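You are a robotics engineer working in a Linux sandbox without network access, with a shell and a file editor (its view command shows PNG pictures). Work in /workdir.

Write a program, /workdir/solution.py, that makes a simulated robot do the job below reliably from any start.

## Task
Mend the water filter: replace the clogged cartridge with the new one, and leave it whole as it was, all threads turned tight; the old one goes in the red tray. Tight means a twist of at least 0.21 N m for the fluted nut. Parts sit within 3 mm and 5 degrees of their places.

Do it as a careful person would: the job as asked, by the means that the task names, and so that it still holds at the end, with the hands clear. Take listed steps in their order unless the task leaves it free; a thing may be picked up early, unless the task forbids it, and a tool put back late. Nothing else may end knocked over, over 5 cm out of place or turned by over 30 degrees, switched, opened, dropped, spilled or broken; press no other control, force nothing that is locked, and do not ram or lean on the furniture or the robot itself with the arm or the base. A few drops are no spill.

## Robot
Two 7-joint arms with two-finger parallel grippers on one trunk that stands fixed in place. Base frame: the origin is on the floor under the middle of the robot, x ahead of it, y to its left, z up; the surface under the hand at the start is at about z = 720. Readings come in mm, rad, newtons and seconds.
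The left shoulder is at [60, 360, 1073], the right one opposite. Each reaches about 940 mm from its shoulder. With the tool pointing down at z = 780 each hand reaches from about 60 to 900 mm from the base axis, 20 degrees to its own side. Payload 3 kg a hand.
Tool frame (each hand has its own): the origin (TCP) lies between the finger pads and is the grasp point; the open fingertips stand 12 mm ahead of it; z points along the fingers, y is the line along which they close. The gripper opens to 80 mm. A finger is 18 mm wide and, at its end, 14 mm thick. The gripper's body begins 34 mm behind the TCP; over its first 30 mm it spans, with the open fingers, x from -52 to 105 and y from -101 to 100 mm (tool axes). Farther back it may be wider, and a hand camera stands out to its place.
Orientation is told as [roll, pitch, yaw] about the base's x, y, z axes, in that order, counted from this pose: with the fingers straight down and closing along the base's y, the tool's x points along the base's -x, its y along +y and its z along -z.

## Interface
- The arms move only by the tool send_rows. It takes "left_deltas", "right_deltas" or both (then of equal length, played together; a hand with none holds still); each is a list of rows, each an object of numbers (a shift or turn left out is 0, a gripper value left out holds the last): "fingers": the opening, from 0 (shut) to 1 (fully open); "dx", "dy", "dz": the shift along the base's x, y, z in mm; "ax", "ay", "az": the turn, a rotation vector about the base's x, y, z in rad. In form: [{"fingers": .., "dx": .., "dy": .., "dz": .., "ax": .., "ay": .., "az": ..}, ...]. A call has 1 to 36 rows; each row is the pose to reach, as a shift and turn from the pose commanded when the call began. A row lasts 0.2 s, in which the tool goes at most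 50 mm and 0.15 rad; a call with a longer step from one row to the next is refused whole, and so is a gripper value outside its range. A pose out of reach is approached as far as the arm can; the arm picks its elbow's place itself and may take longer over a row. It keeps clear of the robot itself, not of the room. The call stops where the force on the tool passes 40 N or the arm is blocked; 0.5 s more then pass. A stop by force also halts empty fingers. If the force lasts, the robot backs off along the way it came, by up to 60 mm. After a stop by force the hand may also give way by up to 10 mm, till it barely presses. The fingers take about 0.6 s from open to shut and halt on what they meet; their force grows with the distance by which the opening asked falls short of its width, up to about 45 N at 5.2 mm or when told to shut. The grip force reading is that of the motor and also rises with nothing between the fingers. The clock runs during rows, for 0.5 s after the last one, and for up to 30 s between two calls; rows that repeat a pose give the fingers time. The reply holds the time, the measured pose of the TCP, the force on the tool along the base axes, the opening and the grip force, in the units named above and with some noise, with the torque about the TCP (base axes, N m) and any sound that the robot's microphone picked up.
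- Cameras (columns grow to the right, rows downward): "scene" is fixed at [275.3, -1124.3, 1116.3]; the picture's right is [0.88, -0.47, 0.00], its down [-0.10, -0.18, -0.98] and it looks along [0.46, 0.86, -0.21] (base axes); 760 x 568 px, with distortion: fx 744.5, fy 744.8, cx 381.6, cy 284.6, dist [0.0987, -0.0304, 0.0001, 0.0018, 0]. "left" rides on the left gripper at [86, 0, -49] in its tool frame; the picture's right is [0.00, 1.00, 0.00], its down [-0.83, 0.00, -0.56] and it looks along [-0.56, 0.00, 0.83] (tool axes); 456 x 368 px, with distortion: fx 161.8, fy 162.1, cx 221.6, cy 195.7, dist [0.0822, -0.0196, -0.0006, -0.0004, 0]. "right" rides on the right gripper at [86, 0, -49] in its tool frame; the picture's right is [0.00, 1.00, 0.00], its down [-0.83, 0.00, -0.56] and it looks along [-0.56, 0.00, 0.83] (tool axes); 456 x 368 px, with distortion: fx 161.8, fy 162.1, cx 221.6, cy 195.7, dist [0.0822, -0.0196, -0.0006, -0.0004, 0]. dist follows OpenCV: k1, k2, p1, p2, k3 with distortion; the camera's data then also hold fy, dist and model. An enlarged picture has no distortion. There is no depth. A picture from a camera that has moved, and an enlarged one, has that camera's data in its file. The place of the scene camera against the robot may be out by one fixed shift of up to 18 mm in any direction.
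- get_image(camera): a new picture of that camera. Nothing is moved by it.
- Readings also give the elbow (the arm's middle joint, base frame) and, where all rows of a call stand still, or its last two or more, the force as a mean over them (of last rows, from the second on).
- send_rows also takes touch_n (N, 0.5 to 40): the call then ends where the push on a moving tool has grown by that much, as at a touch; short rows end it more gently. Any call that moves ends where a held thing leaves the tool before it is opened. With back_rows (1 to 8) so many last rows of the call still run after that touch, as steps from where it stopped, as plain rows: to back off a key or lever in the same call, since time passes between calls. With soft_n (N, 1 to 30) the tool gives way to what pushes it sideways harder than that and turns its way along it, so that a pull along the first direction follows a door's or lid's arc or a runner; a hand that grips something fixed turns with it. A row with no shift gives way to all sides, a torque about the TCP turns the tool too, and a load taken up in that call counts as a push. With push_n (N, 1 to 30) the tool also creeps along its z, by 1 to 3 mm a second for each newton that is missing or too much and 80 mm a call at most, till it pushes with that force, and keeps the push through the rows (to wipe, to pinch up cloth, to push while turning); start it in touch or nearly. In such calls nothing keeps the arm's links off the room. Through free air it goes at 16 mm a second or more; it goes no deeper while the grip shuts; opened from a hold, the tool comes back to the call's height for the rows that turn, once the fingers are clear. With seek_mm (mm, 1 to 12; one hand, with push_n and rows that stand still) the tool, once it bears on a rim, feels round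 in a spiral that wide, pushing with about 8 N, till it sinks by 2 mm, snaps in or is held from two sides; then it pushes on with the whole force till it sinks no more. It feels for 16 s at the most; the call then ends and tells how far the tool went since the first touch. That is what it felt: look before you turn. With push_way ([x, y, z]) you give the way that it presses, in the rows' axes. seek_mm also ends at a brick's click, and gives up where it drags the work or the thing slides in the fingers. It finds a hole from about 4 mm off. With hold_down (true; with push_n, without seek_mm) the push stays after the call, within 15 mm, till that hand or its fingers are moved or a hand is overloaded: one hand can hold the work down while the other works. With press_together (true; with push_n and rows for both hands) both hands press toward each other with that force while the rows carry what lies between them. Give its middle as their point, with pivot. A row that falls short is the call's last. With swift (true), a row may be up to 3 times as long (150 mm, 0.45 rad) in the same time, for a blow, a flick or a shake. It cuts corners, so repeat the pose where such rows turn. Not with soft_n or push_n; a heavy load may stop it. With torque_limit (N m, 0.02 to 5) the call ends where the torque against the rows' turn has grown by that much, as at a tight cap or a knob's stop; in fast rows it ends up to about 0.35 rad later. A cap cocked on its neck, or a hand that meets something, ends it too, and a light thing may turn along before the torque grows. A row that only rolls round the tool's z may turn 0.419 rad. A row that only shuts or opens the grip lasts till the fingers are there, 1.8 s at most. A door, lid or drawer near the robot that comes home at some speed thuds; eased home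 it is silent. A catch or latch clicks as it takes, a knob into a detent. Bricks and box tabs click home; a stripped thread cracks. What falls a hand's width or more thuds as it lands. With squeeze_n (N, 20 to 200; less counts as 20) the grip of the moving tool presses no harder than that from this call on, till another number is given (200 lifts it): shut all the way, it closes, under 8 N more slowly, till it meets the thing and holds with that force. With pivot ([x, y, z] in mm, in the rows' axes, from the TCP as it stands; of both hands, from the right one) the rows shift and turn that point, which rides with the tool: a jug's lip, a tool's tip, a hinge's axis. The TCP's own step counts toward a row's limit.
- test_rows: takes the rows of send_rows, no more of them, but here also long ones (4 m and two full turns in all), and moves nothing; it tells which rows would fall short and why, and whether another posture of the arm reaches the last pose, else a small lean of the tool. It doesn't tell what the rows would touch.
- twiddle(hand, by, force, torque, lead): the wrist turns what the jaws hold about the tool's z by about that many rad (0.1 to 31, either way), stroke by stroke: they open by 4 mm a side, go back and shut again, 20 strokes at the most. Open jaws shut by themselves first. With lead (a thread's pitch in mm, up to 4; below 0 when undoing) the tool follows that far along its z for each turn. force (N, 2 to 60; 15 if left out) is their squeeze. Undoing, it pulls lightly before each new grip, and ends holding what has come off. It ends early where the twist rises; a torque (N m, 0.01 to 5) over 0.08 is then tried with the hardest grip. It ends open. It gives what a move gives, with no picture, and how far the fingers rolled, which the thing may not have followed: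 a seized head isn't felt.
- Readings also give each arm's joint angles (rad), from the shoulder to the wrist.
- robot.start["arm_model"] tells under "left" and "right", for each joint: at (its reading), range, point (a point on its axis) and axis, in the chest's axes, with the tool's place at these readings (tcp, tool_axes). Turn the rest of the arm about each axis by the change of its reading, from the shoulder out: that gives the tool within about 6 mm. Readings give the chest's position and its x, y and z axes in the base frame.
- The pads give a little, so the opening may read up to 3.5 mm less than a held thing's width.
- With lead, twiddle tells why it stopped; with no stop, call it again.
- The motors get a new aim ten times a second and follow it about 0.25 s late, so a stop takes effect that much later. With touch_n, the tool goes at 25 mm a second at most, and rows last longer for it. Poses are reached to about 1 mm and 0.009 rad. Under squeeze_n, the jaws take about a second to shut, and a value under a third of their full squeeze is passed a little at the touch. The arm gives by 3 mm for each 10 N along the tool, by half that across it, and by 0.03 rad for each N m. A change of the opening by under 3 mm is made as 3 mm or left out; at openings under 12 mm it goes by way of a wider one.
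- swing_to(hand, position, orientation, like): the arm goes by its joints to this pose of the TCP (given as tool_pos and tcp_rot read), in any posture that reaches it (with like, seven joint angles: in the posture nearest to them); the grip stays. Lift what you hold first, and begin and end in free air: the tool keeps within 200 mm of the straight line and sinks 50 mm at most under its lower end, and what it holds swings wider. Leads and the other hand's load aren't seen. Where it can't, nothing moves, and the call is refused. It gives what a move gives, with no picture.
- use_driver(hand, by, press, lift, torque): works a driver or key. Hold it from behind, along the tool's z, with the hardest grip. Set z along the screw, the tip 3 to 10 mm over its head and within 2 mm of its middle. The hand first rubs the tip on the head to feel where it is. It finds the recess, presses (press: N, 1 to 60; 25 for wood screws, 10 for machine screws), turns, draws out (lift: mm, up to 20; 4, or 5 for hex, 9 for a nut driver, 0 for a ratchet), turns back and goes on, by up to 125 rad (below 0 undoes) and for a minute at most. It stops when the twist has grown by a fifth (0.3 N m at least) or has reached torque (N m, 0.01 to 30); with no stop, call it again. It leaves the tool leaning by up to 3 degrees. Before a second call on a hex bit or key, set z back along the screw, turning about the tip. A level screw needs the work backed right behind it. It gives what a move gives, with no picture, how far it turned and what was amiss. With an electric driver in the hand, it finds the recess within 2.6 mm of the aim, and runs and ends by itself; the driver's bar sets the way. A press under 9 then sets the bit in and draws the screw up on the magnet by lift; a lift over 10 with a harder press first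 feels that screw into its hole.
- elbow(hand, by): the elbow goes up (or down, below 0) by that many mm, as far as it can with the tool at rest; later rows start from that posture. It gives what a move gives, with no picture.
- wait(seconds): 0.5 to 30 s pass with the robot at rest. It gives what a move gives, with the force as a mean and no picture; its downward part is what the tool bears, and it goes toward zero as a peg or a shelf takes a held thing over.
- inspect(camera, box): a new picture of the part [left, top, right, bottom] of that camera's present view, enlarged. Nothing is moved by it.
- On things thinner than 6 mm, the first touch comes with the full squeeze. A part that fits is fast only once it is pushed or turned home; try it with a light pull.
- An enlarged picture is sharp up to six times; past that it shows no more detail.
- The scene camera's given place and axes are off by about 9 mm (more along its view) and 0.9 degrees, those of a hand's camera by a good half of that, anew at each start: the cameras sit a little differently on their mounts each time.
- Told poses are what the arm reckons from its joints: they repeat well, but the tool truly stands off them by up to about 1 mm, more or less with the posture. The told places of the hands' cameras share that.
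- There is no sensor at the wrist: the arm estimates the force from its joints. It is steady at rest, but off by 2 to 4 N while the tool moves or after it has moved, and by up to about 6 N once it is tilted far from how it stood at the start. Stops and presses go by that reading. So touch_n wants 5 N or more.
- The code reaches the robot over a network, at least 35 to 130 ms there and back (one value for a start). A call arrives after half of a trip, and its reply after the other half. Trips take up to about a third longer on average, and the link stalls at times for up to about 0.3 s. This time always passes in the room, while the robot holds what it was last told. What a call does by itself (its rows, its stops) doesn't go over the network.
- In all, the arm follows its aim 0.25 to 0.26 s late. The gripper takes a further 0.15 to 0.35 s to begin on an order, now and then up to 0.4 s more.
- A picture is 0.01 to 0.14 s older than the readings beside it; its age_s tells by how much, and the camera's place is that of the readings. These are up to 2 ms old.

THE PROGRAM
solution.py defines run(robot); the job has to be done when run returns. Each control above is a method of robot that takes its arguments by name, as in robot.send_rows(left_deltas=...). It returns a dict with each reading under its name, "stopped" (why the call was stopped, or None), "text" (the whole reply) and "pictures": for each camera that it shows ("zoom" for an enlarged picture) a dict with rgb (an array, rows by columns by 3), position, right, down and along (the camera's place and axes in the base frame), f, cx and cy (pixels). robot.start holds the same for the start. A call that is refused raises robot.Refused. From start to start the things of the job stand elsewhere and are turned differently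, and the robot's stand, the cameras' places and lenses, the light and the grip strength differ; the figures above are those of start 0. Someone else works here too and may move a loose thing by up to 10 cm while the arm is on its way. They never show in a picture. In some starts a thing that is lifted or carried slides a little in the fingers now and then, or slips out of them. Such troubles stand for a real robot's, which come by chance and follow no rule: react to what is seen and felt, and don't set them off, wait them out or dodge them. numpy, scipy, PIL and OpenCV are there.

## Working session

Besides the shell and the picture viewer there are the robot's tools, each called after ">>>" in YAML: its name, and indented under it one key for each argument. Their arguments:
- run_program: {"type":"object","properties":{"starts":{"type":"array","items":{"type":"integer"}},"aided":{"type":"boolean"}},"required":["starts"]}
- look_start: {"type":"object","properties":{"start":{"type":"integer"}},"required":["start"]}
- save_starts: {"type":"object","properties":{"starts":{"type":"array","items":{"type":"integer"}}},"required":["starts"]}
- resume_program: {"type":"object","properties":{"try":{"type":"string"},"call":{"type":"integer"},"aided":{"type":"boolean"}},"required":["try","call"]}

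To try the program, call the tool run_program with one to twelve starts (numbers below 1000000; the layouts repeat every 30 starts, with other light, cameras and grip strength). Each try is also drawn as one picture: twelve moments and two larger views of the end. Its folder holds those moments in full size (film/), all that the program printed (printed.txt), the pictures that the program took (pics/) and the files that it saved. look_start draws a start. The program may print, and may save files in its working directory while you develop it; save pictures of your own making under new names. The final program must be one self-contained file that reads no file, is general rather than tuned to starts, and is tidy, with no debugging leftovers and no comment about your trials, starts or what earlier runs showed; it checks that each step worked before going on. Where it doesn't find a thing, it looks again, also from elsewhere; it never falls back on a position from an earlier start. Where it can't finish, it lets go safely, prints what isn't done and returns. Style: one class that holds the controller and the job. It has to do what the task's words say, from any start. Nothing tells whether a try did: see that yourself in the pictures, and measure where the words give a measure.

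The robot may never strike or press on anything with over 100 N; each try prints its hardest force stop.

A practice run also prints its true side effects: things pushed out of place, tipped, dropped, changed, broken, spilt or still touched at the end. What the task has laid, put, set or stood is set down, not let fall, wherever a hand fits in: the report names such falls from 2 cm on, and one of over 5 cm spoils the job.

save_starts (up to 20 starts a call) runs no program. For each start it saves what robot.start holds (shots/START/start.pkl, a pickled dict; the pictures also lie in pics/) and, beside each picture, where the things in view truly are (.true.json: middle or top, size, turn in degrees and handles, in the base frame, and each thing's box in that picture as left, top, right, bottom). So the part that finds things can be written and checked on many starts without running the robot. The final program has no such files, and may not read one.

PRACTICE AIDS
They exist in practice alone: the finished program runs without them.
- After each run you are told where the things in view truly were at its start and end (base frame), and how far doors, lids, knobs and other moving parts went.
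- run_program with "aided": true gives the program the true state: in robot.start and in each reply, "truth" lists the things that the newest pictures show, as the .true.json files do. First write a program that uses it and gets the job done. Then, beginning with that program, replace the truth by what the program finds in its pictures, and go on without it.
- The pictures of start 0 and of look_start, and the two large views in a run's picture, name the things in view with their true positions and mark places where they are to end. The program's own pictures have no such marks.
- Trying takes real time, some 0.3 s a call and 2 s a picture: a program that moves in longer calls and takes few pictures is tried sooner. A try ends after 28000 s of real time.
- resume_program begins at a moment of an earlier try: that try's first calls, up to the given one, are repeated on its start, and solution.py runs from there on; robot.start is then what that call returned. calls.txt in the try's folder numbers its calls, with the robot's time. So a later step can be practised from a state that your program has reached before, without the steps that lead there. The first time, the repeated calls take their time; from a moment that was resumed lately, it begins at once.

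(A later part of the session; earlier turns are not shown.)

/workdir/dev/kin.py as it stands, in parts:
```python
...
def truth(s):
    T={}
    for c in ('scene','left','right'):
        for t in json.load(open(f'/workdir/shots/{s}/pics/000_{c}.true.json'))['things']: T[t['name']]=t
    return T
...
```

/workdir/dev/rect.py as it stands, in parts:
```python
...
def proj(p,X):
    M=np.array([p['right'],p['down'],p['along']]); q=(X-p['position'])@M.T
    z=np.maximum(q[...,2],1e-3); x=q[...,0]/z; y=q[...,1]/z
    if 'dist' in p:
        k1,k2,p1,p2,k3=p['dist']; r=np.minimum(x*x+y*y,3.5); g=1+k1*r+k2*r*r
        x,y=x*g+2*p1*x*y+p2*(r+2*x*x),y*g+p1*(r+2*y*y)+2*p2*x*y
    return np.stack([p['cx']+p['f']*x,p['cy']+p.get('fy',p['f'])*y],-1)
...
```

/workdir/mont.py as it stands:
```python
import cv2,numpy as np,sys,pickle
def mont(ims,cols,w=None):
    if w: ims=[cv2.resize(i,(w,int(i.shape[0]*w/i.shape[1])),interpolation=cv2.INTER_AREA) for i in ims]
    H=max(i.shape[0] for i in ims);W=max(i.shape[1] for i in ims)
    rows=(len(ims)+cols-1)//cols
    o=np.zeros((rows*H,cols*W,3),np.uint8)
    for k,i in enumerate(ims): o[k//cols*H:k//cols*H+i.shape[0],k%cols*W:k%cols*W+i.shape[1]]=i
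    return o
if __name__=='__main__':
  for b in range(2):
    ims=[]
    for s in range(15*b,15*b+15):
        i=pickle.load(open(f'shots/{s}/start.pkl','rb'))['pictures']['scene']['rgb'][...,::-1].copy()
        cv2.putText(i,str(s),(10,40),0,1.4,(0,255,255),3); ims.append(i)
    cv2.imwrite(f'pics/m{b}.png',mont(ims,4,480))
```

View /workdir/pics/v.png

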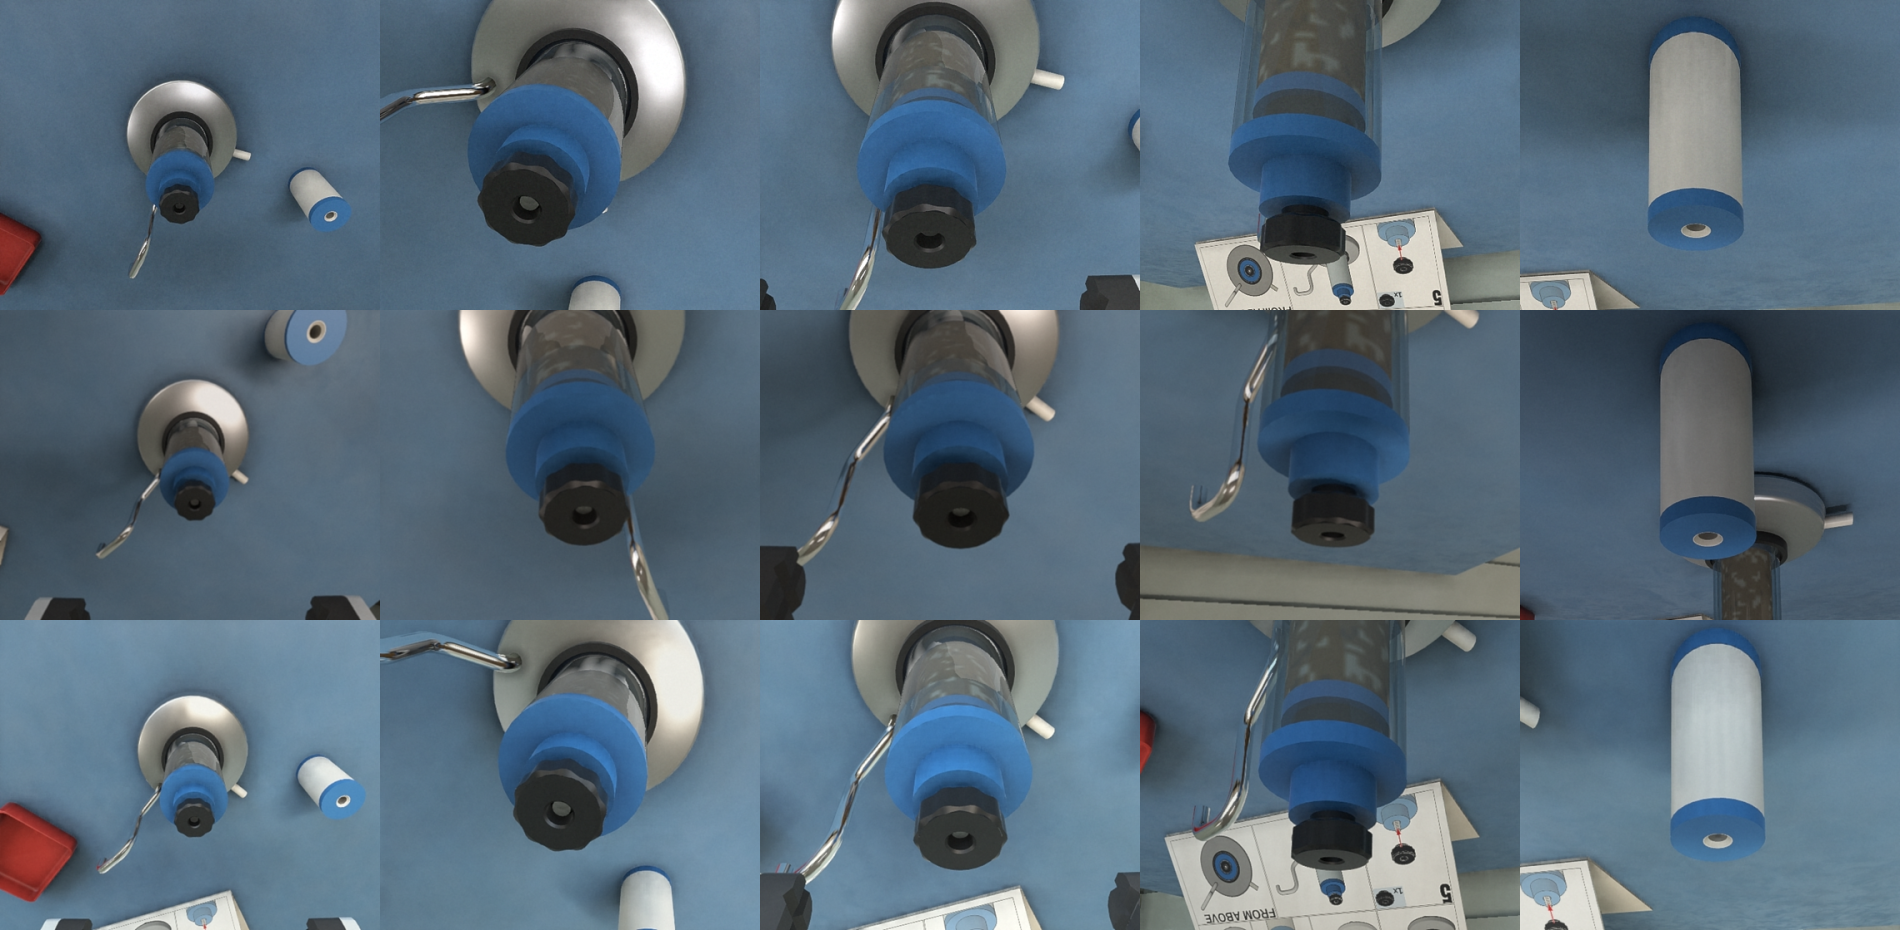

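```bash
cd /workdir; cat > dev/vis.py <<'E'
import itertools
from types import SimpleNamespace

import cv2
import numpy as np
from scipy.ndimage import gaussian_filter1d
from scipy.spatial.transform import Rotation

UP = np.array([0.0, 0.0, 1.0])
TABLE = 720.0

SHAPES = {
    "base": [(68, 3, 19, "metal"), (36, 28, 36, "black"), (31, 36, 36, "hole"),
             (4, 28, 163, "rod"), (3, 164, 164, "hole")],
    "old": [(22, 0, 7, "blue"), (21.6, 7, 78, "brown"), (22, 78, 85, "blue"), (6, 85, 85, "hole")],
    "new": [(22, 0, 7, "blue"), (21.6, 7, 78, "white"), (22, 78, 85, "blue"), (6, 85, 85, "hole")],
    "cap": [(19, 0, 9, "black"), (12, 9, 14, "black"), (5, 14, 14, "hole")],
    "housing": [(29, 0, 99, "clear"), (29, 99, 107, "blue"), (17, 107, 124, "blue"),
                (5, 124, 124, "hole")],
    "nut": [(9, 0, 6, "black"), (14.6, 7, 16, "black"), (4.7, 17, 17, "hole")],
}
SEATS = {"base": 0, "old": 28, "new": 28, "cap": 113, "housing": 28, "nut": 152}


def unit(v):
    return v / np.maximum(np.linalg.norm(v, axis=-1, keepdims=True), 1e-9)


def turn(vector):
    return Rotation.from_rotvec(vector).as_matrix()


def stack(names):
    return [(r, lo + SEATS[n], hi + SEATS[n], c) for n in names for r, lo, hi, c in SHAPES[n]]


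def project(pic, points):
    local = (points - pic.eye) @ pic.axes.T
    return pic.centre + pic.f * local[..., :2] / np.maximum(local[..., 2:], 1.0)


def sample(image, pixels, blend=cv2.INTER_LINEAR):
    flat = pixels.reshape(-1, 2).astype(np.float32)
    grid = np.resize(flat, (len(flat) // 1024 + 1, 1024, 2))
    values = cv2.remap(image, grid, None, blend, borderMode=cv2.BORDER_REPLICATE)
    return values.reshape((-1,) + image.shape[2:])[:len(flat)].reshape(pixels.shape[:-1] + image.shape[2:])


def hidden_by_fingers(pic, points):
    start = (points - pic.tcp) @ pic.tool
    ray = (pic.eye - pic.tcp) @ pic.tool - start
    ray[np.abs(ray) < 1e-6] = 1e-6
    hidden = np.zeros(len(points), bool)
    for side in (-1, 1):
        for low, high in (([-10, -1, -10], [10, 15, 13]), ([-12, 5, -60], [12, 28, -10])):
            a, b = ((np.array([x, side * (y + pic.gap / 2), z]) - start) / ray for x, y, z in (low, high))
            enter, leave = np.minimum(a, b).max(1), np.maximum(a, b).min(1)
            hidden |= (enter < leave) & (leave > 0)
    return hidden


def outline(pic, shape, foot, axis):
    """Points on the edges of a shape that the camera sees, and the edges' directions."""
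    sight = pic.eye - foot
    eye_z = sight @ axis
    near = unit(sight - eye_z * axis + 1e-6)
    eye = np.array([sight @ near, 0, eye_z])
    points, tangents, tags = [], [], []
    for k, (r, lo, hi, colour) in enumerate(shape):
        angle = np.linspace(0, 2 * np.pi, int(14 * r ** 0.6), endpoint=False)
        for z in {lo, hi}:
            points.append(np.c_[r * np.cos(angle), r * np.sin(angle), z + 0 * angle])
            tangents.append(np.c_[-np.sin(angle), np.cos(angle), 0 * angle])
            tags += [(k, 1 if z == lo else 2)] * len(angle)
        if hi > lo and eye[0] > r:
            z = np.linspace(lo + 1, hi - 1, int((hi - lo) ** 0.8))
            for side in (-1, 1):
                x = r * r / eye[0]
                points.append(np.c_[x + 0 * z, side * np.sqrt(r * r - x * x) + 0 * z, z])
                tangents.append(np.tile(UP, (len(z), 1)))
                tags += [(k, 0)] * len(z)
    points, tangents = np.vstack(points), np.vstack(tangents)
    ray = eye - points
    ray[np.abs(ray[:, 2]) < 1e-6, 2] = 1e-6
    seen = np.ones(len(points), bool)
    closest = -(points[:, :2] * ray[:, :2]).sum(1) / (ray[:, :2] ** 2).sum(1)
    for r, lo, hi, colour in shape:
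        if colour not in ("hole", "clear"):
            a, b = (lo + 0.02 - points[:, 2]) / ray[:, 2], (hi - 0.02 - points[:, 2]) / ray[:, 2]
            enter, leave = np.maximum(np.minimum(a, b), 0), np.minimum(np.maximum(a, b), 1)
            nearest = points[:, :2] + np.clip(closest, enter, leave)[:, None] * ray[:, :2]
            seen &= (enter >= leave) | (np.linalg.norm(nearest, axis=1) > r - 0.05)
    basis = np.array([near, np.cross(axis, near), axis])
    points, tangents = foot + points @ basis, tangents @ basis
    pixels = project(pic, points)
    seen &= ((pixels > 4) & (pixels < pic.size - 5)).all(1) & ~hidden_by_fingers(pic, points)
    points, tangents = points[seen], tangents[seen]
    along = unit(project(pic, points + 0.1 * tangents) - pixels[seen])
    outline.tags = np.array(tags)[seen]
    return points, np.c_[-along[:, 1], along[:, 0]]


def edge_offsets(pic, points, normals, reach):
    """How far (mm) along each normal the nearest clear edge lies, and how clear it is (0 to 1)."""
    scale = pic.f / ((points - pic.eye) @ pic.axes[2])
    span = max(reach * np.median(scale), 2.0)
    steps = np.arange(-np.ceil(span) - 3, np.ceil(span) + 3.1, 0.5)
    along = np.c_[normals[:, 1], -normals[:, 0]]
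    pixels = (project(pic, points)[:, None, None] + normals[:, None, None] * steps[:, None, None]
              + along[:, None, None] * np.arange(-2, 3)[:, None])
    profile = sample(pic.tone, pixels).mean(2)
    slope = 2 * np.linalg.norm(gaussian_filter1d(profile, 2.0, axis=1, order=1), axis=2)
    peak = np.zeros_like(slope, bool)
    peak[:, 1:-1] = (slope[:, 1:-1] >= slope[:, :-2]) & (slope[:, 1:-1] > slope[:, 2:])
    clarity = slope ** 2 / (slope ** 2 + pic.grain ** 2)
    merit = peak * (np.abs(steps) <= span) * clarity * slope ** 0.3 * np.exp(-(steps / span) ** 2)
    rows, best = np.arange(len(points)), np.clip(merit.argmax(1), 1, len(steps) - 2)
    a, b, c = (slope[rows, best + k] for k in (-1, 0, 1))
    offset = steps[best] + 0.25 * np.clip((a - c) / np.minimum(a - 2 * b + c, -1e-9), -1, 1)
    return offset / scale, clarity[rows, best] * (merit[rows, best] > 0)


def edge_terms(pic, shape, foot, axis, reach):
    """Edge points, the direction in space that each one measures, its misfit (mm) and its weight."""
    points, normals = outline(pic, shape, foot, axis)
    offsets, clarity = edge_offsets(pic, points, normals, reach)
    local = (points - pic.eye) @ pic.axes.T
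    senses = np.c_[normals, -(normals * local[:, :2]).sum(1) / local[:, 2]] @ pic.axes
    return points, senses, offsets, clarity


def robust_step(jacobian, offsets, clarity, width, drift, sigma):
    """Least-squares step that shuns outliers; drift is how far the unknowns are from their prior."""
    step = np.zeros(len(sigma))
    for _ in range(5):
        weight = clarity / (1 + ((offsets - jacobian @ step) / width) ** 2) ** 2 / 0.6 ** 2
        normal = jacobian.T @ (jacobian * weight[:, None]) + np.diag(sigma ** -2.0)
        step = np.linalg.solve(normal, jacobian.T @ (weight * offsets) - drift / sigma ** 2)
    return step


def edge_support(pic, points, normals):
    """Mean edge strength under each set of points."""
    pixels = project(pic, points)
    xx, xy, yy = np.moveaxis(sample(pic.edges, pixels, cv2.INTER_NEAREST), -1, 0)
    nx, ny = normals.T
    across = nx * nx * xx + 2 * nx * ny * xy + ny * ny * yy
    return (np.maximum(4 * across - 3 * (xx + yy), 0) / (xx + yy + pic.grain ** 2)).mean(-1)


def fit_shape(pic, shape, foot, axis, shift, lean=0.0, hinge=None, pivot=None):
    """Pose of a shape in a close picture. It is sought within shift (x, y, z in mm) of foot,
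    and within lean (rad) of axis, turned about the hinge through pivot."""
    shift = np.array(shift, float)
    pivot = foot if pivot is None else pivot
    hinge = np.array([0.0, 1.0, 0.0]) if hinge is None else hinge
    stride = max(1.0, (np.prod(2 * shift + 1) * (1 + lean / 0.012) / 12000) ** (1 / 3))
    grid = np.array(list(itertools.product(*(np.arange(-(s // stride), s // stride + 1) * stride
                                             for s in shift))))
    trials = []
    for angle in np.linspace(-lean, lean, 1 + 2 * int(lean / 0.02)):
        swing = turn(hinge * angle)
        start = pivot + swing @ (foot - pivot)
        points, normals = outline(pic, shape, start, swing @ axis)
        if len(points) < 30:
            continue
        skip = slice(None, None, len(points) // 250 + 1)
        support = edge_support(pic, points[skip] + grid[:, None], normals[skip])
        trials.append((support.max(), start + grid[support.argmax()], swing @ axis))
    if not trials:
        return SimpleNamespace(foot=foot, axis=axis, score=0.0)
    _, found, way = max(trials, key=lambda t: t[0])
    sigma = np.r_[np.maximum(shift, 0.2), np.full(3, max(lean, 1e-5))]
    for reach in (1.5 * stride, 1.2, 0.8, 0.6, 0.6):
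        points, senses, offsets, clarity = edge_terms(pic, shape, found, way, reach)
        jacobian = np.c_[senses, np.cross(points - found, senses)]
        step = robust_step(jacobian, offsets, clarity, reach / 2,
                           np.r_[found - foot, np.cross(axis, way)], sigma)
        found, way = found + step[:3], turn(step[3:]) @ way
    score = (clarity * (np.abs(offsets) < 0.4)).mean()
    return SimpleNamespace(foot=found, axis=way, score=score)


def aim(pic, error):
    """Places a picture's camera, given the error of its mount (shift and turn in its own axes)."""
    pic.eye = pic.told_eye + error[:3] @ pic.told_axes
    pic.axes = turn(error[3:]).T @ pic.told_axes


def make_picture(raw, tcp, tool, gap, error):
    tone = np.log(raw["rgb"].astype(np.float32) + 20)
    soft = cv2.GaussianBlur(tone, (0, 0), 1.3)
    gx, gy = (cv2.Sobel(soft, cv2.CV_32F, *order, scale=1 / 8) for order in ((1, 0), (0, 1)))
    edges = np.dstack([(gx * gx).sum(2), (gx * gy).sum(2), (gy * gy).sum(2)])
    pic = SimpleNamespace(
        rgb=raw["rgb"], tone=tone, edges=cv2.GaussianBlur(edges, (0, 0), 1.0), grain=0.02,
        f=raw["f"], centre=np.array([raw["cx"], raw["cy"]]), size=np.array(tone.shape[1::-1]),
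        told_eye=np.array(raw["position"], float),
        told_axes=np.array([raw["right"], raw["down"], raw["along"]], float),
        tcp=tcp, tool=tool, gap=gap)
    aim(pic, error)
    return pic


def solve_mount(pics, shape, foot):
    """Error of a hand camera's mount, from several views of one upright shape."""
    sigma = np.array([5, 5, 5, 0.01, 0.01, 0.01, 20, 20, 1.0])
    state = np.zeros(9)
    fits = [fit_shape(pic, shape, foot, UP, (16, 16, 10)) for pic in pics]
    terms = [edge_terms(pic, shape, fit.foot, UP, 0.6) for pic, fit in zip(pics, fits)]
    for round_ in range(8):
        rows, misses, weights = [], [], []
        for pic, fit, seen in zip(pics, fits, terms):
            if round_ == 0:
                points, senses, offsets, clarity = seen
                offsets, width = offsets + senses @ (fit.foot - foot), 3.0
            else:
                width = max(0.3, 1.2 - 0.2 * round_)
                points, senses, offsets, clarity = edge_terms(pic, shape, foot + state[6:], UP, 2 * width)
            rows.append(np.c_[-senses @ pic.axes.T, -np.cross(points - pic.eye, senses) @ pic.axes.T, senses])
            misses.append(offsets)
            weights.append(clarity)
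        state += robust_step(np.vstack(rows), np.hstack(misses), np.hstack(weights), width, state, sigma)
        for pic in pics:
            aim(pic, state[:6])
    scores = [(w * (np.abs(m) < 0.4)).mean() for m, w in zip(misses, weights)]
    return state[:6], foot + state[6:], scores
E
cat > dev/off.py <<'E'
import pickle,json,glob,sys,numpy as np,cv2
sys.path[:0]=['/workdir','/workdir/dev']
from mont import mont
from scipy.spatial.transform import Rotation as Rot
R0=np.diag([-1.,1,-1])
def load(V,f,err=np.zeros(6)):
    d=pickle.load(open(f,'rb')); r=d['read']; p=d['pic']
    h=min(('left','right'),key=lambda h:np.linalg.norm(np.array(r[h+'_tool_pos'])-p['position']))
    pic=V.make_picture(p,np.array(r[h+'_tool_pos']),Rot.from_euler('xyz',r[h+'_tcp_rot']).as_matrix()@R0,r[h+'_finger_gap'],err); pic.hand=h
    return pic
def draw(V,pic,shape,foot,axis,k=2,txt=''):
    im=cv2.resize(pic.rgb[...,::-1],None,fx=k,fy=k,interpolation=cv2.INTER_CUBIC)
    P,S,o,c=V.edge_terms(pic,shape,foot,axis,0.6)
    for u,oo,cc in zip(V.project(pic,P),o,c):
        cv2.circle(im,tuple(int(x) for x in (u+.5)*k),1,(0,255,0) if cc>.5 and abs(oo)<.4 else (0,0,255),-1)
    cv2.putText(im,txt,(4,16),0,0.5,(0,255,255),1)
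    return im
E
cat > dev/t1.py <<'E'
from off import *
import vis as V,time
np.set_printoptions(precision=2,suppress=True,linewidth=160)
sh=V.stack(['base','old','cap','housing','nut'])
ims=[];res={}
for d in sorted(glob.glob('/workdir/runs/010_*')):
    T=json.load(open(d+'/truth.json')); c=np.array(T['fluted nut']['centre']); c[2]=720
    pics=[load(V,f'{d}/cal{k}.pkl') for k in range(6)]
    t=time.time(); e,f,sc=V.solve_mount(pics,sh,c+[3,-3,0])
    res[d]=(e,f)
    per=np.array([V.fit_shape(p,sh,f,V.UP,(2,2,2)).foot-f for p in pics])
    print(d[-7:],pics[0].hand,e[:3],np.degrees(e[3:]),f-c,np.array(sc),abs(per).max(0),round(time.time()-t,1))
    if d.endswith('t0'): ims=[draw(V,pics[k],sh,f,V.UP) for k in (1,5)]
pickle.dump(res,open('/workdir/dev/cal010.pkl','wb'))
cv2.imwrite('/workdir/pics/v.png',mont(ims,2))
E
cd dev; python3 t1.py
```

```text
_start0 left [ 5.29 -4.85 -0.8 ] [0.06 0.53 0.5 ] [-0.54 -0.62 -1.1 ] [0.66 0.61 0.57 0.64 0.66 0.58] [0.33 0.16 0.53] 2.1
start12 right [-0.02 -5.33 -1.68] [ 0.06 -0.08  0.17] [ 1.59 -0.55 -1.26] [0.59 0.48 0.55 0.56 0.57 0.46] [0.97 0.36 0.44] 2.1
start13 right [-0.16 -2.19 -1.18] [0.18 0.24 0.27] [0.66 1.02 0.51] [0.63 0.57 0.6  0.54 0.62 0.49] [0.25 0.39 0.31] 2.1
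start16 left [-3.26  0.44 -4.  ] [-0.26  0.05  0.28] [ 0.16 -0.34  0.04] [0.64 0.65 0.57 0.65 0.64 0.52] [0.67 0.4  0.42] 2.1
start19 left [-0.91  1.97  6.  ] [ 0.41 -0.31  0.36] [ 0.43 -0.4  -1.21] [0.62 0.66 0.59 0.67 0.7  0.49] [0.45 0.84 0.63] 2.1
_start2 left [ 5.29 -3.51 12.42] [-0.17  0.46  0.2 ] [-0.84 -1.13  0.38] [0.64 0.65 0.58 0.63 0.67 0.51] [0.7  0.32 0.59] 2.2
start22 left [-6.98  2.69  0.76] [-0.23  0.18  0.02] [ 0.72 -0.56 -0.86] [0.56 0.68 0.55 0.61 0.64 0.49] [1.   0.53 0.55] 2.1
start26 right [ -0.35  -3.92 -11.87] [-0.1  -0.08 -0.06] [-1.35 -0.68  0.38] [0.6  0.55 0.6  0.64 0.62 0.56] [0.33 0.19 0.17] 2.2
_start5 left [-0.96  0.16 -6.59] [ 0.26 -0.54  0.03] [ 0.3   0.29 -0.22] [0.64 0.66 0.53 0.63 0.63 0.53] [0.93 0.44 0.41] 2.1
_start7 right [ 4.55 -1.34  2.93] [-0.57 -0.05  0.01] [0.28 0.37 0.97] [0.62 0.58 0.63 0.6  0.63 0.54] [0.27 0.27 0.37] 2.1
_start8 right [-3.48  7.37 -0.95] [0.01 0.11 0.29] [0.36 0.94 0.46] [0.58 0.58 0.55 0.49 0.58 0.55] [0.4  0.36 0.59] 2.2
_start9 left [ 1.76  0.44 -2.21] [0.   0.25 0.02] [ 0.19 -0.33  0.38] [0.6  0.61 0.58 0.63 0.66 0.52] [0.86 0.55 0.38] 2.2
```

View /workdir/pics/v.png

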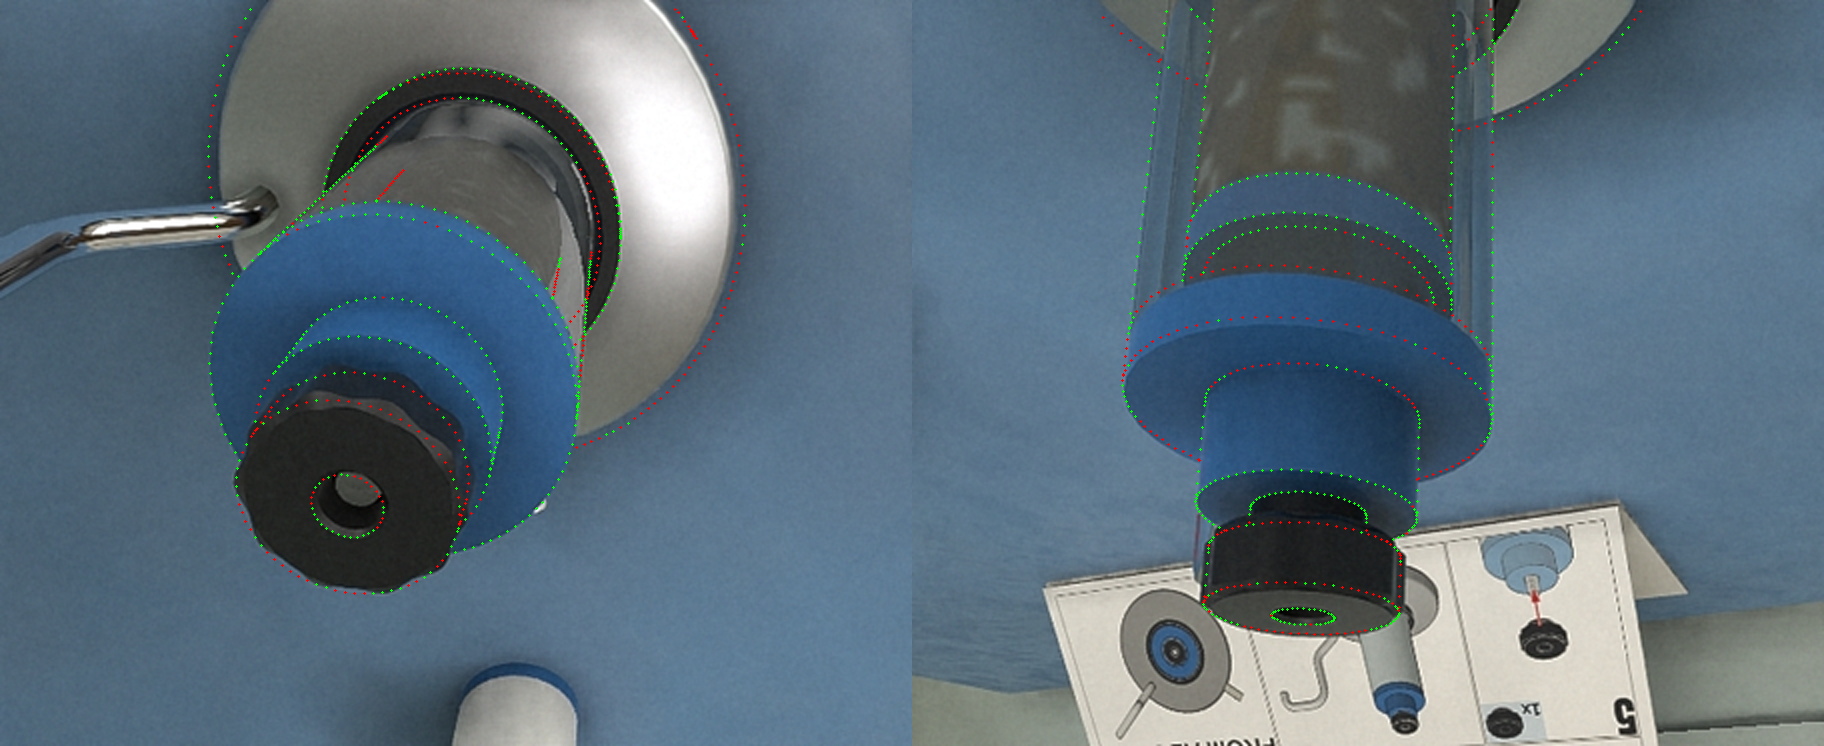

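```bash
cd /workdir/dev; cat > dims.py <<'E'
from off import *
def dims(V,items,sh,reach=1.3):
    acc={}
    for pic,f,ax in items:
        P,S,o,c=V.edge_terms(pic,sh,f,ax,reach); tags=V.outline.tags
        rad=V.unit((P-f)-((P-f)@ax)[:,None]*ax)
        for t,s,r,oo,cc in zip(tags,S,rad,o,c): acc.setdefault(tuple(t),[]).append((s@r,s@ax,oo,cc))
    for t in sorted(acc):
        a=np.array(acc[t])
        if len(a)<40: continue
        st=np.zeros(2)
        for w in (1,.5,.25):
            st+=V.robust_step(a[:,:2],a[:,2]-a[:,:2]@st,a[:,3],w,st,np.array([1.,1.]))
        r,lo,hi,col=sh[t[0]]
        print(col,('side','lo','hi')[t[1]],r,(0,lo,hi)[t[1]],'->',round(r+st[0],2),round((0,lo,hi)[t[1]]+st[1],2),'n',len(a),'inl',round(float((a[:,3]*(abs(a[:,2]-a[:,:2]@st)<.3)).mean()),2))
E
cat > t2.py <<'E'
from off import *
from dims import dims
import vis as V
sh=V.stack(['base','old','cap','housing','nut'])
res=pickle.load(open('cal010.pkl','rb'))
items=[(load(V,f'{d}/cal{k}.pkl',e),f,V.UP) for d,(e,f) in res.items() for k in range(6)]
dims(V,items,sh)
items=[]
for d,(e,f) in res.items():
    p=load(V,f'{d}/new.pkl',e)
    if p.hand!=load(V,f'{d}/cal0.pkl').hand: continue
    c=np.array(json.load(open(d+'/truth.json'))['new cartridge']['centre']); c[2]=720
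    r=V.fit_shape(p,V.SHAPES['new'],c,V.UP,(10,10,2)); print((r.foot-c).round(1),round(r.score,2)); items.append((p,r.foot,V.UP))
dims(V,items,V.SHAPES['new'])
E
sed -i 's/(68, 3, 19, "metal")/(66, 3, 19, "metal")/; s/(29, 0, 99, "clear"), (29, 99, 107, "blue"), (17, 107, 124, "blue")/(29, 0, 100, "clear"), (29, 100, 108, "blue"), (17, 108, 124, "blue")/' vis.py; python3 t1.py >/dev/null; python3 t2.py
```

```text
metal hi 66 19 -> 65.61 19.36 n 4807 inl 0.55
black side 36 0 -> 35.92 0.0 n 600 inl 0.88
black lo 36 28 -> 35.83 27.56 n 2002 inl 0.81
black hi 36 36 -> 36.0 35.76 n 4267 inl 0.63
hole lo 31 36 -> 30.66 36.11 n 3901 inl 0.31
brown side 21.6 0 -> 22.01 -0.0 n 2467 inl 0.4
blue side 22 0 -> 22.06 0.0 n 96 inl 0.49
blue lo 22 106 -> 22.23 105.63 n 1380 inl 0.82
blue hi 22 113 -> 22.32 113.12 n 930 inl 0.81
black lo 19 113 -> 19.05 113.18 n 444 inl 0.55
clear side 29 0 -> 29.05 -0.0 n 4933 inl 0.63
clear hi 29 128 -> 29.01 127.98 n 3120 inl 0.86
blue side 29 0 -> 28.93 -0.0 n 720 inl 0.82
blue lo 29 128 -> 29.01 127.98 n 3120 inl 0.86
blue hi 29 136 -> 29.0 136.08 n 5972 inl 0.78
blue side 17 0 -> 17.08 -0.0 n 1296 inl 0.7
blue lo 17 136 -> 17.02 136.09 n 2530 inl 0.74
blue hi 17 152 -> 16.96 152.16 n 3446 inl 0.74
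black side 9 0 -> 8.83 -0.0 n 42 inl 0.39
black lo 9 152 -> 8.89 152.09 n 500 inl 0.62
black side 14.6 0 -> 15.05 -0.0 n 720 inl 0.47
black lo 14.6 159 -> 14.82 158.48 n 2346 inl 0.53
black hi 14.6 168 -> 14.97 167.81 n 4968 inl 0.51
hole lo 4.7 169 -> 4.34 168.38 n 2520 inl 0.55
[-1.   0.8  0.3] 0.81
[-1.5  0.7  1.5] 0.81
[-0.7  0.5  1. ] 0.67
[-2.5 -0.   0.7] 0.77
[-0.3  0.   0.6] 0.79
[-1.5  0.7  1.2] 0.81
[-1.8  0.2  0.7] 0.81
blue side 22 0 -> 21.64 -0.0 n 56 inl 0.52
blue lo 22 0 -> 22.11 0.25 n 232 inl 0.87
blue hi 22 7 -> 21.85 7.41 n 307 inl 0.91
white side 21.6 0 -> 21.85 -0.0 n 406 inl 0.94
white lo 21.6 7 -> 21.81 7.34 n 271 inl 0.94
blue side 22 0 -> 21.98 -0.0 n 56 inl 0.84
blue lo 22 78 -> 21.95 77.76 n 299 inl 0.89
blue hi 22 85 -> 22.13 84.99 n 623 inl 0.86
hole lo 6 85 -> 6.74 85.29 n 287 inl 0.79
```

```bash
cd /workdir/dev; python3 - <<'E'
s=open('vis.py').read()
a=s.index('SHAPES = {'); b=s.index('SEATS =')
s=s[:a]+'''SHAPES = {
    "base": [(65.6, 3, 19.4, "solid"), (36, 27.6, 35.8, "solid"), (30.7, 36, 36, "hole"),
             (4, 28, 163, "solid"), (3, 164, 164, "hole")],
    "old": [(22, 0, 7.4, "solid"), (21.9, 7.4, 77.6, "solid"), (22, 77.6, 85, "solid"), (6.7, 85, 85, "hole")],
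    "cap": [(19, 0, 9, "solid"), (12, 9, 14, "solid"), (5, 14, 14, "hole")],
    "housing": [(29, 0, 100, "clear"), (29, 100, 108, "solid"), (17, 108, 124, "solid"),
                (5, 124, 124, "hole")],
    "nut": [(9, 0, 6, "solid"), (14.9, 6.5, 15.8, "solid"), (4.5, 16.7, 16.7, "hole")],
}
SHAPES["new"] = SHAPES["old"]
'''+s[b:]
open('vis.py','w').write(s)
E
python3 t1.py | cut -c1-130 | head -4; cat > t3.py <<'E'
from off import *
import vis as V
res=pickle.load(open('cal010.pkl','rb')); ims=[]
for s,k,da in((16,1,40),(0,1,40),(16,3,40),(26,3,40)):
    d=f'/workdir/runs/010_start{s}'; e,f=res[d]; yaw=json.load(open(d+'/truth.json'))['fluted nut']['yaw']
    p=load(V,d+'/wide.pkl',e)
    im=cv2.resize(p.rgb[...,::-1],None,fx=2,fy=2,interpolation=cv2.INTER_CUBIC)
    for az,pts in((40,[(53,25),(53,42),(83,72),(83,122),(92,136),(105,141),(128,141),(134,133),(134,120)]),(150,[(66,11),(88,11)])):
        a=np.radians(yaw+az)
        P=np.array([f+[r*np.cos(a),r*np.sin(a),z] for r,z in pts])
        for u in V.project(p,P): cv2.circle(im,tuple(int(x) for x in (u+.5)*2),3,(0,0,255),-1)
    ims.append(im[100:740,100:800])
j=json.load(open('/workdir/runs/003_start17/pics/002_zoom.json')); j['rgb']=cv2.imread('/workdir/runs/003_start17/filt.png')[...,::-1]
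p=V.make_picture(j,np.array([0,0,5000.]),np.eye(3),80,np.zeros(6))
sh=V.stack(['base','old','cap','housing','nut'])
r=V.fit_shape(p,sh,np.array([738,-20,720.]),V.UP,(25,25,25)); print(r)
a=np.radians(-48+40); rr,zz=np.meshgrid(np.arange(0,160,.25),np.arange(160,0,-.25))
im=V.sample(np.ascontiguousarray(p.rgb[...,::-1]),V.project(p,r.foot+np.dstack([rr*np.cos(a),rr*np.sin(a),zz]))).copy()
for k in range(0,640,80): im[k,:,2]=255; im[:,k,2]=255
ims=ims[:2]+[im]
cv2.imwrite('/workdir/pics/v.png',mont(ims,3,520))
E
python3 t3.py
```

```text
_start0 left [ 5.45 -4.08 -1.76] [0.09 0.48 0.55] [-0.53 -0.67 -0.65] [0.77 0.76 0.75 0.75 0.74 0.79] [0.4  0.29 0.37] 1.9
start12 right [ 0.6  -4.79 -2.37] [ 0.08 -0.21  0.33] [ 1.53 -0.4  -1.08] [0.72 0.71 0.7  0.78 0.52 0.72] [0.2  0.55 0.45] 2.0
start13 right [-0.25 -2.   -1.02] [0.23 0.28 0.13] [ 0.62  1.06 -0.16] [0.73 0.76 0.71 0.7  0.7  0.76] [0.6  0.22 0.36] 2.0
start16 left [-3.08  0.96 -4.76] [-0.27 -0.02  0.31] [ 0.15 -0.37  0.3 ] [0.75 0.76 0.71 0.75 0.7  0.83] [0.41 0.23 0.36] 2.1
namespace(foot=array([746.13109262, -20.89694584, 724.84504851]), axis=array([ 1.19905002e-07, -1.04056824e-07,  1.00000000e+00]), score=np.float32(0.63584936))
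```

View /workdir/pics/v.png

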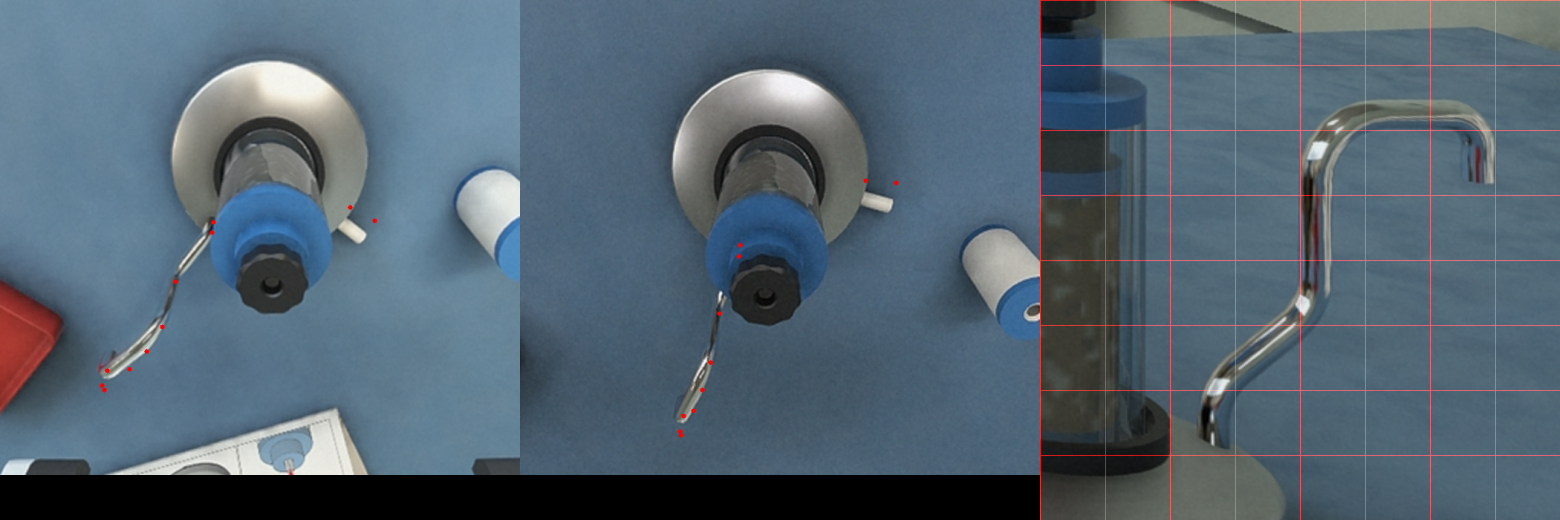

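```bash
cd /workdir/dev; cat > vis2.py <<'E'


def soft_step(x):
    return 0.5 + 0.5 * np.tanh(x)


def colour_maps(pic):
    """How well each pixel fits each colour, judged against the table's blue in the same picture."""
    if not hasattr(pic, "colours"):
        red, green, blue = np.moveaxis(np.log(cv2.GaussianBlur(pic.rgb.astype(np.float32), (0, 0), 0.6) + 8), 2, 0)
        bluish = (red - blue < -0.25) & (red - blue > -1.0)
        if bluish.sum() < 500:
            bluish[:] = True
        warmth = red - blue - np.median((red - blue)[bluish])
        light = green - np.median(green[bluish])
        is_red = soft_step((red - green - 0.8) / 0.1)
        grey = soft_step((warmth - 0.28) / 0.08) * soft_step((1.05 - warmth) / 0.12)
        pic.colours = {
            "table": soft_step((0.2 - np.abs(warmth)) / 0.04) * soft_step((light + 0.8) / 0.1),
            "pale": grey * soft_step((light + 0.35) / 0.15),
            "black": soft_step((warmth - 0.15) / 0.1) * soft_step((-0.45 - light) / 0.12) * (1 - is_red),
            "blue": soft_step((-0.15 - warmth) / 0.08),
            "brown": soft_step((warmth - 0.7) / 0.12) * (1 - is_red) * soft_step((0.3 - light) / 0.1),
            "red": is_red}
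    return pic.colours


def in_view(pic, points):
    pixels = project(pic, points)
    inside = ((pixels >= 0) & (pixels < pic.size - 1)).all(-1) & ((points - pic.eye) @ pic.axes[2] > 1)
    return inside & (sample(pic.clear, pixels, cv2.INTER_NEAREST) > 0)


def colour_at(pic, colour, points):
    return sample(colour_maps(pic)[colour], project(pic, points))


def colour_score(pic, name, feet, axis):
    """For each place of a thing, how well the picture's colours fit it there (NaN if out of view)."""
    near = unit(pic.eye - feet - np.outer((pic.eye - feet) @ axis, axis) + 1e-6)
    side = np.cross(axis, near)
    total, weights = 0.0, 0.0
    for colour, weight, radius, heights, angles in PROBES[name]:
        z, a = np.array(list(itertools.product(heights, np.radians(angles)))).T[..., None]
        points = feet[:, None] + z * axis + radius * (np.cos(a) * near[:, None] + np.sin(a) * side[:, None])
        share = colour_at(pic, colour, points).mean(1)
        total = total + weight * np.where(in_view(pic, points).mean(1) > 0.7, np.log(0.1 + 0.9 * share), np.nan)
        weights += weight
    return np.exp(total / weights)


def table_grid(centre, half, step):
    x, y = np.meshgrid(*(c + np.arange(-h, h + 1, step) for c, h in zip(centre, half)), indexing="ij")
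    return np.dstack([x, y, np.full(x.shape, TABLE)])


def find_tray(pic):
    """Middle and heading of the red tray, if the picture shows all of it."""
    grid = table_grid(WORK_CENTRE, WORK_HALF, 3) + 22 * UP
    red = (colour_at(pic, "red", grid) > 0.5) & in_view(pic, grid)
    count, labels = cv2.connectedComponents(cv2.dilate(red.astype(np.uint8), np.ones((7, 7))))
    for k in range(1, count):
        cells = grid[red & (labels == k)][:, :2].astype(np.float32)
        middle, (a, b), angle = cv2.minAreaRect(cells)
        if 135 < max(a, b) < 190 and 98 < min(a, b) < 150 and len(cells) * 9 > 0.45 * a * b:
            return np.r_[middle, TABLE], np.radians(angle + (90 if a < b else 0))
    return None


def spout_points(foot, heading):
    return foot + np.outer(SPOUT[:, 0], [np.cos(heading), np.sin(heading), 0]) + np.outer(SPOUT[:, 1], UP)


def spout_score(pic, foot, heading):
    """How much a thin tube and the inlet stub stand out from the table at this heading."""
    tube = spout_points(foot, heading)[2:]
    pixels = project(pic, tube)
    along = unit(np.gradient(pixels, axis=0))
    across = np.c_[-along[:, 1], along[:, 0]] * pic.f / ((tube - pic.eye) @ pic.axes[2])[:, None]
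    other = 1 - colour_maps(pic)["table"]
    inner = np.max([sample(other, pixels + k * across) for k in (-3, 0, 3)], axis=0)
    outer = np.max([sample(other, pixels + k * across) for k in (-11, 11)], axis=0)
    stub = [foot + 11 * UP + 78 * np.array([np.cos(a), np.sin(a), 0])
            for a in heading + INLET_ANGLE + np.array([0, -0.2, 0.2])]
    pale = colour_at(pic, "pale", np.array(stub))
    return (inner * (1 - outer) * in_view(pic, tube)).mean() + 0.3 * pale[0] * (1 - pale[1:].max())
E
python3 - <<'E'
s=open('vis.py').read()
s=s.replace('''

def unit(v):''','''SPOUT = np.array([(54, 30), (64, 48), (75, 58), (85, 70), (85, 84), (85, 98), (85, 110), (90, 121),
                  (100, 125), (110, 125), (120, 125), (130, 124)], float)
INLET_ANGLE = np.radians(100)
WORK_CENTRE, WORK_HALF = (730, -50), (310, 650)
ALL_ROUND = range(0, 360, 45)
PROBES = {
    "filter": [("pale", 1.0, 53, [23], range(-120, 121, 20)), ("table", 0.7, 80, [5], range(-120, 121, 20)),
               ("black", 1.0, 8, [167], ALL_ROUND), ("blue", 0.7, 24, [135], range(-90, 91, 30))],
    "new": [("pale", 1.5, 22, [18, 32, 46, 60, 70], [-40, 0, 40]), ("table", 0.7, 31, [10, 40, 75], [-90, 90]),
            ("blue", 0.2, 15, [85], ALL_ROUND), ("blue", 0.2, 22, [3, 81], [-30, 0, 30])],
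    "old": [("brown", 1.5, 22, [18, 32, 46, 60, 70], [-40, 0, 40]), ("table", 0.4, 31, [10, 40, 75], [-90, 90]),
            ("blue", 0.2, 15, [85], ALL_ROUND), ("blue", 0.2, 22, [3, 81], [-30, 0, 30])],
    "housing": [("blue", 1.0, 23, [108], ALL_ROUND), ("blue", 1.0, 11, [124], ALL_ROUND),
                ("table", 0.7, 38, [104], range(60, 301, 30))],
    "cap": [("black", 1.5, 15, [8], ALL_ROUND), ("table", 1.0, 28, [5], ALL_ROUND)],
    "nut": [("black", 1.5, 10, [13], ALL_ROUND), ("table", 1.0, 24, [10], ALL_ROUND)],
}


def unit(v):''',1)
s=s.replace('''    aim(pic, error)
    return pic
''','''    aim(pic, error)
    pic.clear = np.full(tone.shape[:2], 255, np.uint8)
    for low, high in hand_boxes(gap):
        corners = tcp + np.array(list(itertools.product(*zip(low, high)))) @ tool.T
        cv2.fillConvexPoly(pic.clear, cv2.convexHull(np.round(project(pic, corners)).astype(np.int32)), 0)
    return pic
''',1)
s=s.replace('''def hidden_by_fingers(pic, points):''','''def hand_boxes(gap):
    """Opposite corners of the pads, the fingers and the palm in the tool frame."""
    boxes = [((-22, -100, -50), (22, 100, -33))]
    for side in (-1, 1):
        for (x0, y0, z0), (x1, y1, z1) in (((-10, -1, -10), (10, 15, 13)), ((-12, 5, -34), (12, 28, -10))):
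            boxes.append(((x0, side * (y0 + gap / 2), z0), (x1, side * (y1 + gap / 2), z1)))
    return np.array(boxes, float)


def hidden_by_hand(pic, points):''',1)
a=s.index('    for side in (-1, 1):\n        for low, high in'); b=s.index('    return hidden\n')
s=s[:a]+'''    for low, high in hand_boxes(pic.gap):
        a, b = (low - start) / ray, (high - start) / ray
        enter, leave = np.minimum(a, b).max(1), np.maximum(a, b).min(1)
        hidden |= (enter < leave) & (leave > 0)
'''+s[b:]
s=s.replace('hidden_by_fingers','hidden_by_hand')
s+=open('vis2.py').read()
open('vis.py','w').write(s)
E
cat > t4.py <<'E'
from off import *
from kin import truth
import vis as V,time
np.set_printoptions(precision=2,suppress=True,linewidth=160)
def startpics(s):
    d=pickle.load(open(f'/workdir/shots/{s}/start.pkl','rb')); o=[]
    for h in('left','right'):
        p=dict(d['pictures'][h]); K=np.array([[p['f'],0,p['cx']],[0,p['fy'],p['cy']],[0,0,1]]); K2=K.copy(); K2[1,1]=p['f']
        p['rgb']=cv2.undistort(p['rgb'],K,p['dist'],None,K2)
        o.append(V.make_picture(p,np.array(d[h+'_tool_pos']),Rot.from_euler('xyz',d[h+'_tcp_rot']).as_matrix()@R0,80,np.zeros(6)))
    return o
if __name__=='__main__':
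  G=V.table_grid(V.WORK_CENTRE,V.WORK_HALF,5).reshape(-1,3)
  for s in range(30):
    T=truth(s); pics=startpics(s); t=time.time(); o=[]
    for n,tn in(('filter','fluted nut'),('new','new cartridge')):
        c=np.array(T[tn]['centre'][:2]); far=np.linalg.norm(G[:,:2]-c,axis=1)>40
        for p in pics:
            sc=np.nan_to_num(V.colour_score(p,n,G,V.UP))
            k=(sc*~far).argmax(); o.append(f'{sc[k]:.2f}/{sc[far].max():.2f} {np.linalg.norm(G[k,:2]-c):2.0f}')
    tr=[V.find_tray(p) for p in pics]
    print(s,' | '.join(o),[None if r is None else (round(float(np.linalg.norm(r[0][:2]-T['scrap']['top'][:2]))),round((np.degrees(r[1])-T['scrap']['yaw']+90)%180-90)) for r in tr],round(time.time()-t,1))
  res=pickle.load(open('cal010.pkl','rb'))
  for d,(e,f) in res.items():
    p=load(V,d+'/wide.pkl',e); A=np.arange(-180,180,2); sc=np.array([V.spout_score(p,f,a) for a in np.radians(A)])
    k=sc.argmax(); print(A[k]-json.load(open(d+'/truth.json'))['fluted nut']['yaw']-40,sc[k].round(2),sc[abs((A-A[k]+180)%360-180)>15].max().round(2),end=' ; ')
E
python3 t4.py
```

```text
0 0.97/0.53 13 | 0.98/0.52 15 | 0.91/0.60 14 | 0.39/0.58  9 [None, (7, 0)] 0.7
1 0.98/0.52  6 | 0.97/0.51 22 | 0.81/0.59  8 | 0.89/0.69 21 [(7, 0), (19, 0)] 0.7
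2 0.96/0.47 13 | 0.98/0.61  7 | 0.35/0.65 36 | 0.88/0.62 15 [(32, -1), (1, 0)] 0.7
3 0.97/0.52  1 | 0.72/0.52 15 | 0.83/0.63  5 | 0.94/0.64  5 [None, (7, 1)] 0.7
4 0.96/0.48 13 | 0.95/0.49 16 | 0.80/0.67  9 | 0.89/0.70 13 [(16, -1), (9, -1)] 0.7
5 0.98/0.48 12 | 0.98/0.52  9 | 0.87/0.65  5 | 0.86/0.67  5 [(19, 0), (10, 0)] 0.7
6 0.97/0.47  7 | 0.97/0.51 11 | 0.89/0.62  4 | 0.88/0.67 14 [(9, 0), (6, 1)] 0.7
7 0.99/0.54  5 | 0.95/0.47  8 | 0.88/0.58  7 | 0.89/0.59  6 [None, (7, 0)] 0.7
8 0.97/0.54  6 | 0.00/0.48 746 | 0.85/0.69  7 | 0.86/0.62 14 [None, (15, 0)] 0.7
9 0.31/0.55 26 | 0.30/0.49 29 | 0.85/0.65  8 | 0.92/0.65  7 [(10, 0), (9, 0)] 0.7
10 0.96/0.52 13 | 0.96/0.50 15 | 0.86/0.69  9 | 0.94/0.69  9 [None, (9, 0)] 0.7
11 0.97/0.48 10 | 0.96/0.49 10 | 0.80/0.59  5 | 0.90/0.59 11 [(6, 1), (8, 0)] 0.8
12 0.98/0.50  9 | 0.96/0.50  6 | 0.87/0.68  3 | 0.90/0.63 11 [(2, 0), (3, 0)] 0.7
13 0.97/0.46 14 | 0.96/0.53  4 | 0.79/0.59 10 | 0.89/0.68  4 [(21, 0), (3, 0)] 0.7
14 0.86/0.51  9 | 0.96/0.51  6 | 0.84/0.68 13 | 0.93/0.61  3 [(14, 0), (10, 0)] 0.7
15 0.96/0.48  1 | 0.98/0.51  1 | 0.87/0.68 10 | 0.91/0.62  7 [(5, -1), (2, -1)] 0.7
16 0.66/0.50 18 | 0.96/0.50 22 | 0.86/0.67  7 | 0.56/0.55 17 [(16, 1), (14, 0)] 0.7
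17 0.98/0.52  6 | 0.98/0.48 10 | 0.80/0.59  1 | 0.86/0.70  6 [(7, 0), (11, 1)] 0.7
18 0.98/0.47 14 | 0.99/0.48 11 | 0.86/0.65  5 | 0.92/0.62 12 [(15, -1), (9, 0)] 0.7
19 0.95/0.48  4 | 0.96/0.49 13 | 0.83/0.59  3 | 0.89/0.70  4 [(1, 0), (6, 0)] 0.7
20 0.96/0.51  3 | 0.98/0.47 12 | 0.78/0.69  2 | 0.29/0.54 39 [(1, -3), (5, 1)] 0.7
21 0.99/0.48  7 | 0.98/0.49  5 | 0.77/0.58  5 | 0.90/0.69  6 [None, (2, -1)] 0.8
22 0.97/0.49 11 | 0.96/0.49  9 | 0.90/0.62  8 | 0.85/0.67 10 [None, (14, 0)] 0.7
23 0.97/0.45  9 | 0.98/0.49  4 | 0.80/0.59  6 | 0.78/0.59  4 [(13, 0), (6, 1)] 0.7
24 0.91/0.48 13 | 0.99/0.48  8 | 0.89/0.64  5 | 0.91/0.70  7 [(7, 1), (10, -1)] 0.7
25 0.97/0.50 11 | 0.45/0.52 22 | 0.72/0.55  9 | 0.91/0.62  9 [(23, 1), (10, 0)] 0.7
26 0.97/0.52  9 | 0.96/0.50  9 | 0.83/0.58  4 | 0.91/0.68  9 [(11, 83), (5, 0)] 0.7
27 0.81/0.49 13 | 0.96/0.53 11 | 0.88/0.62  7 | 0.94/0.61  4 [None, (1, 1)] 0.7
28 0.30/0.47 34 | 0.97/0.54  2 | 0.90/0.57  4 | 0.53/0.59 13 [(0, 1), (9, 0)] 0.7
29 0.97/0.49  3 | 0.97/0.54  5 | 0.86/0.59  4 | 0.75/0.60  4 [(16, 0), (9, 1)] 0.7
0.0 1.16 0.17 ; 3.0 0.98 0.29 ; 2.0 0.81 0.2 ; 1.0 1.14 0.28 ; 0.0 1.2 0.3 ; 1.0 0.92 0.28 ; 2.0 0.93 0.3 ; 2.0 0.9 0.27 ; -2.0 1.17 0.28 ; 1.0 1.19 0.29 ; 1.0 1.17 0.28 ; 3.0 0.92 0.02 ; 
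```

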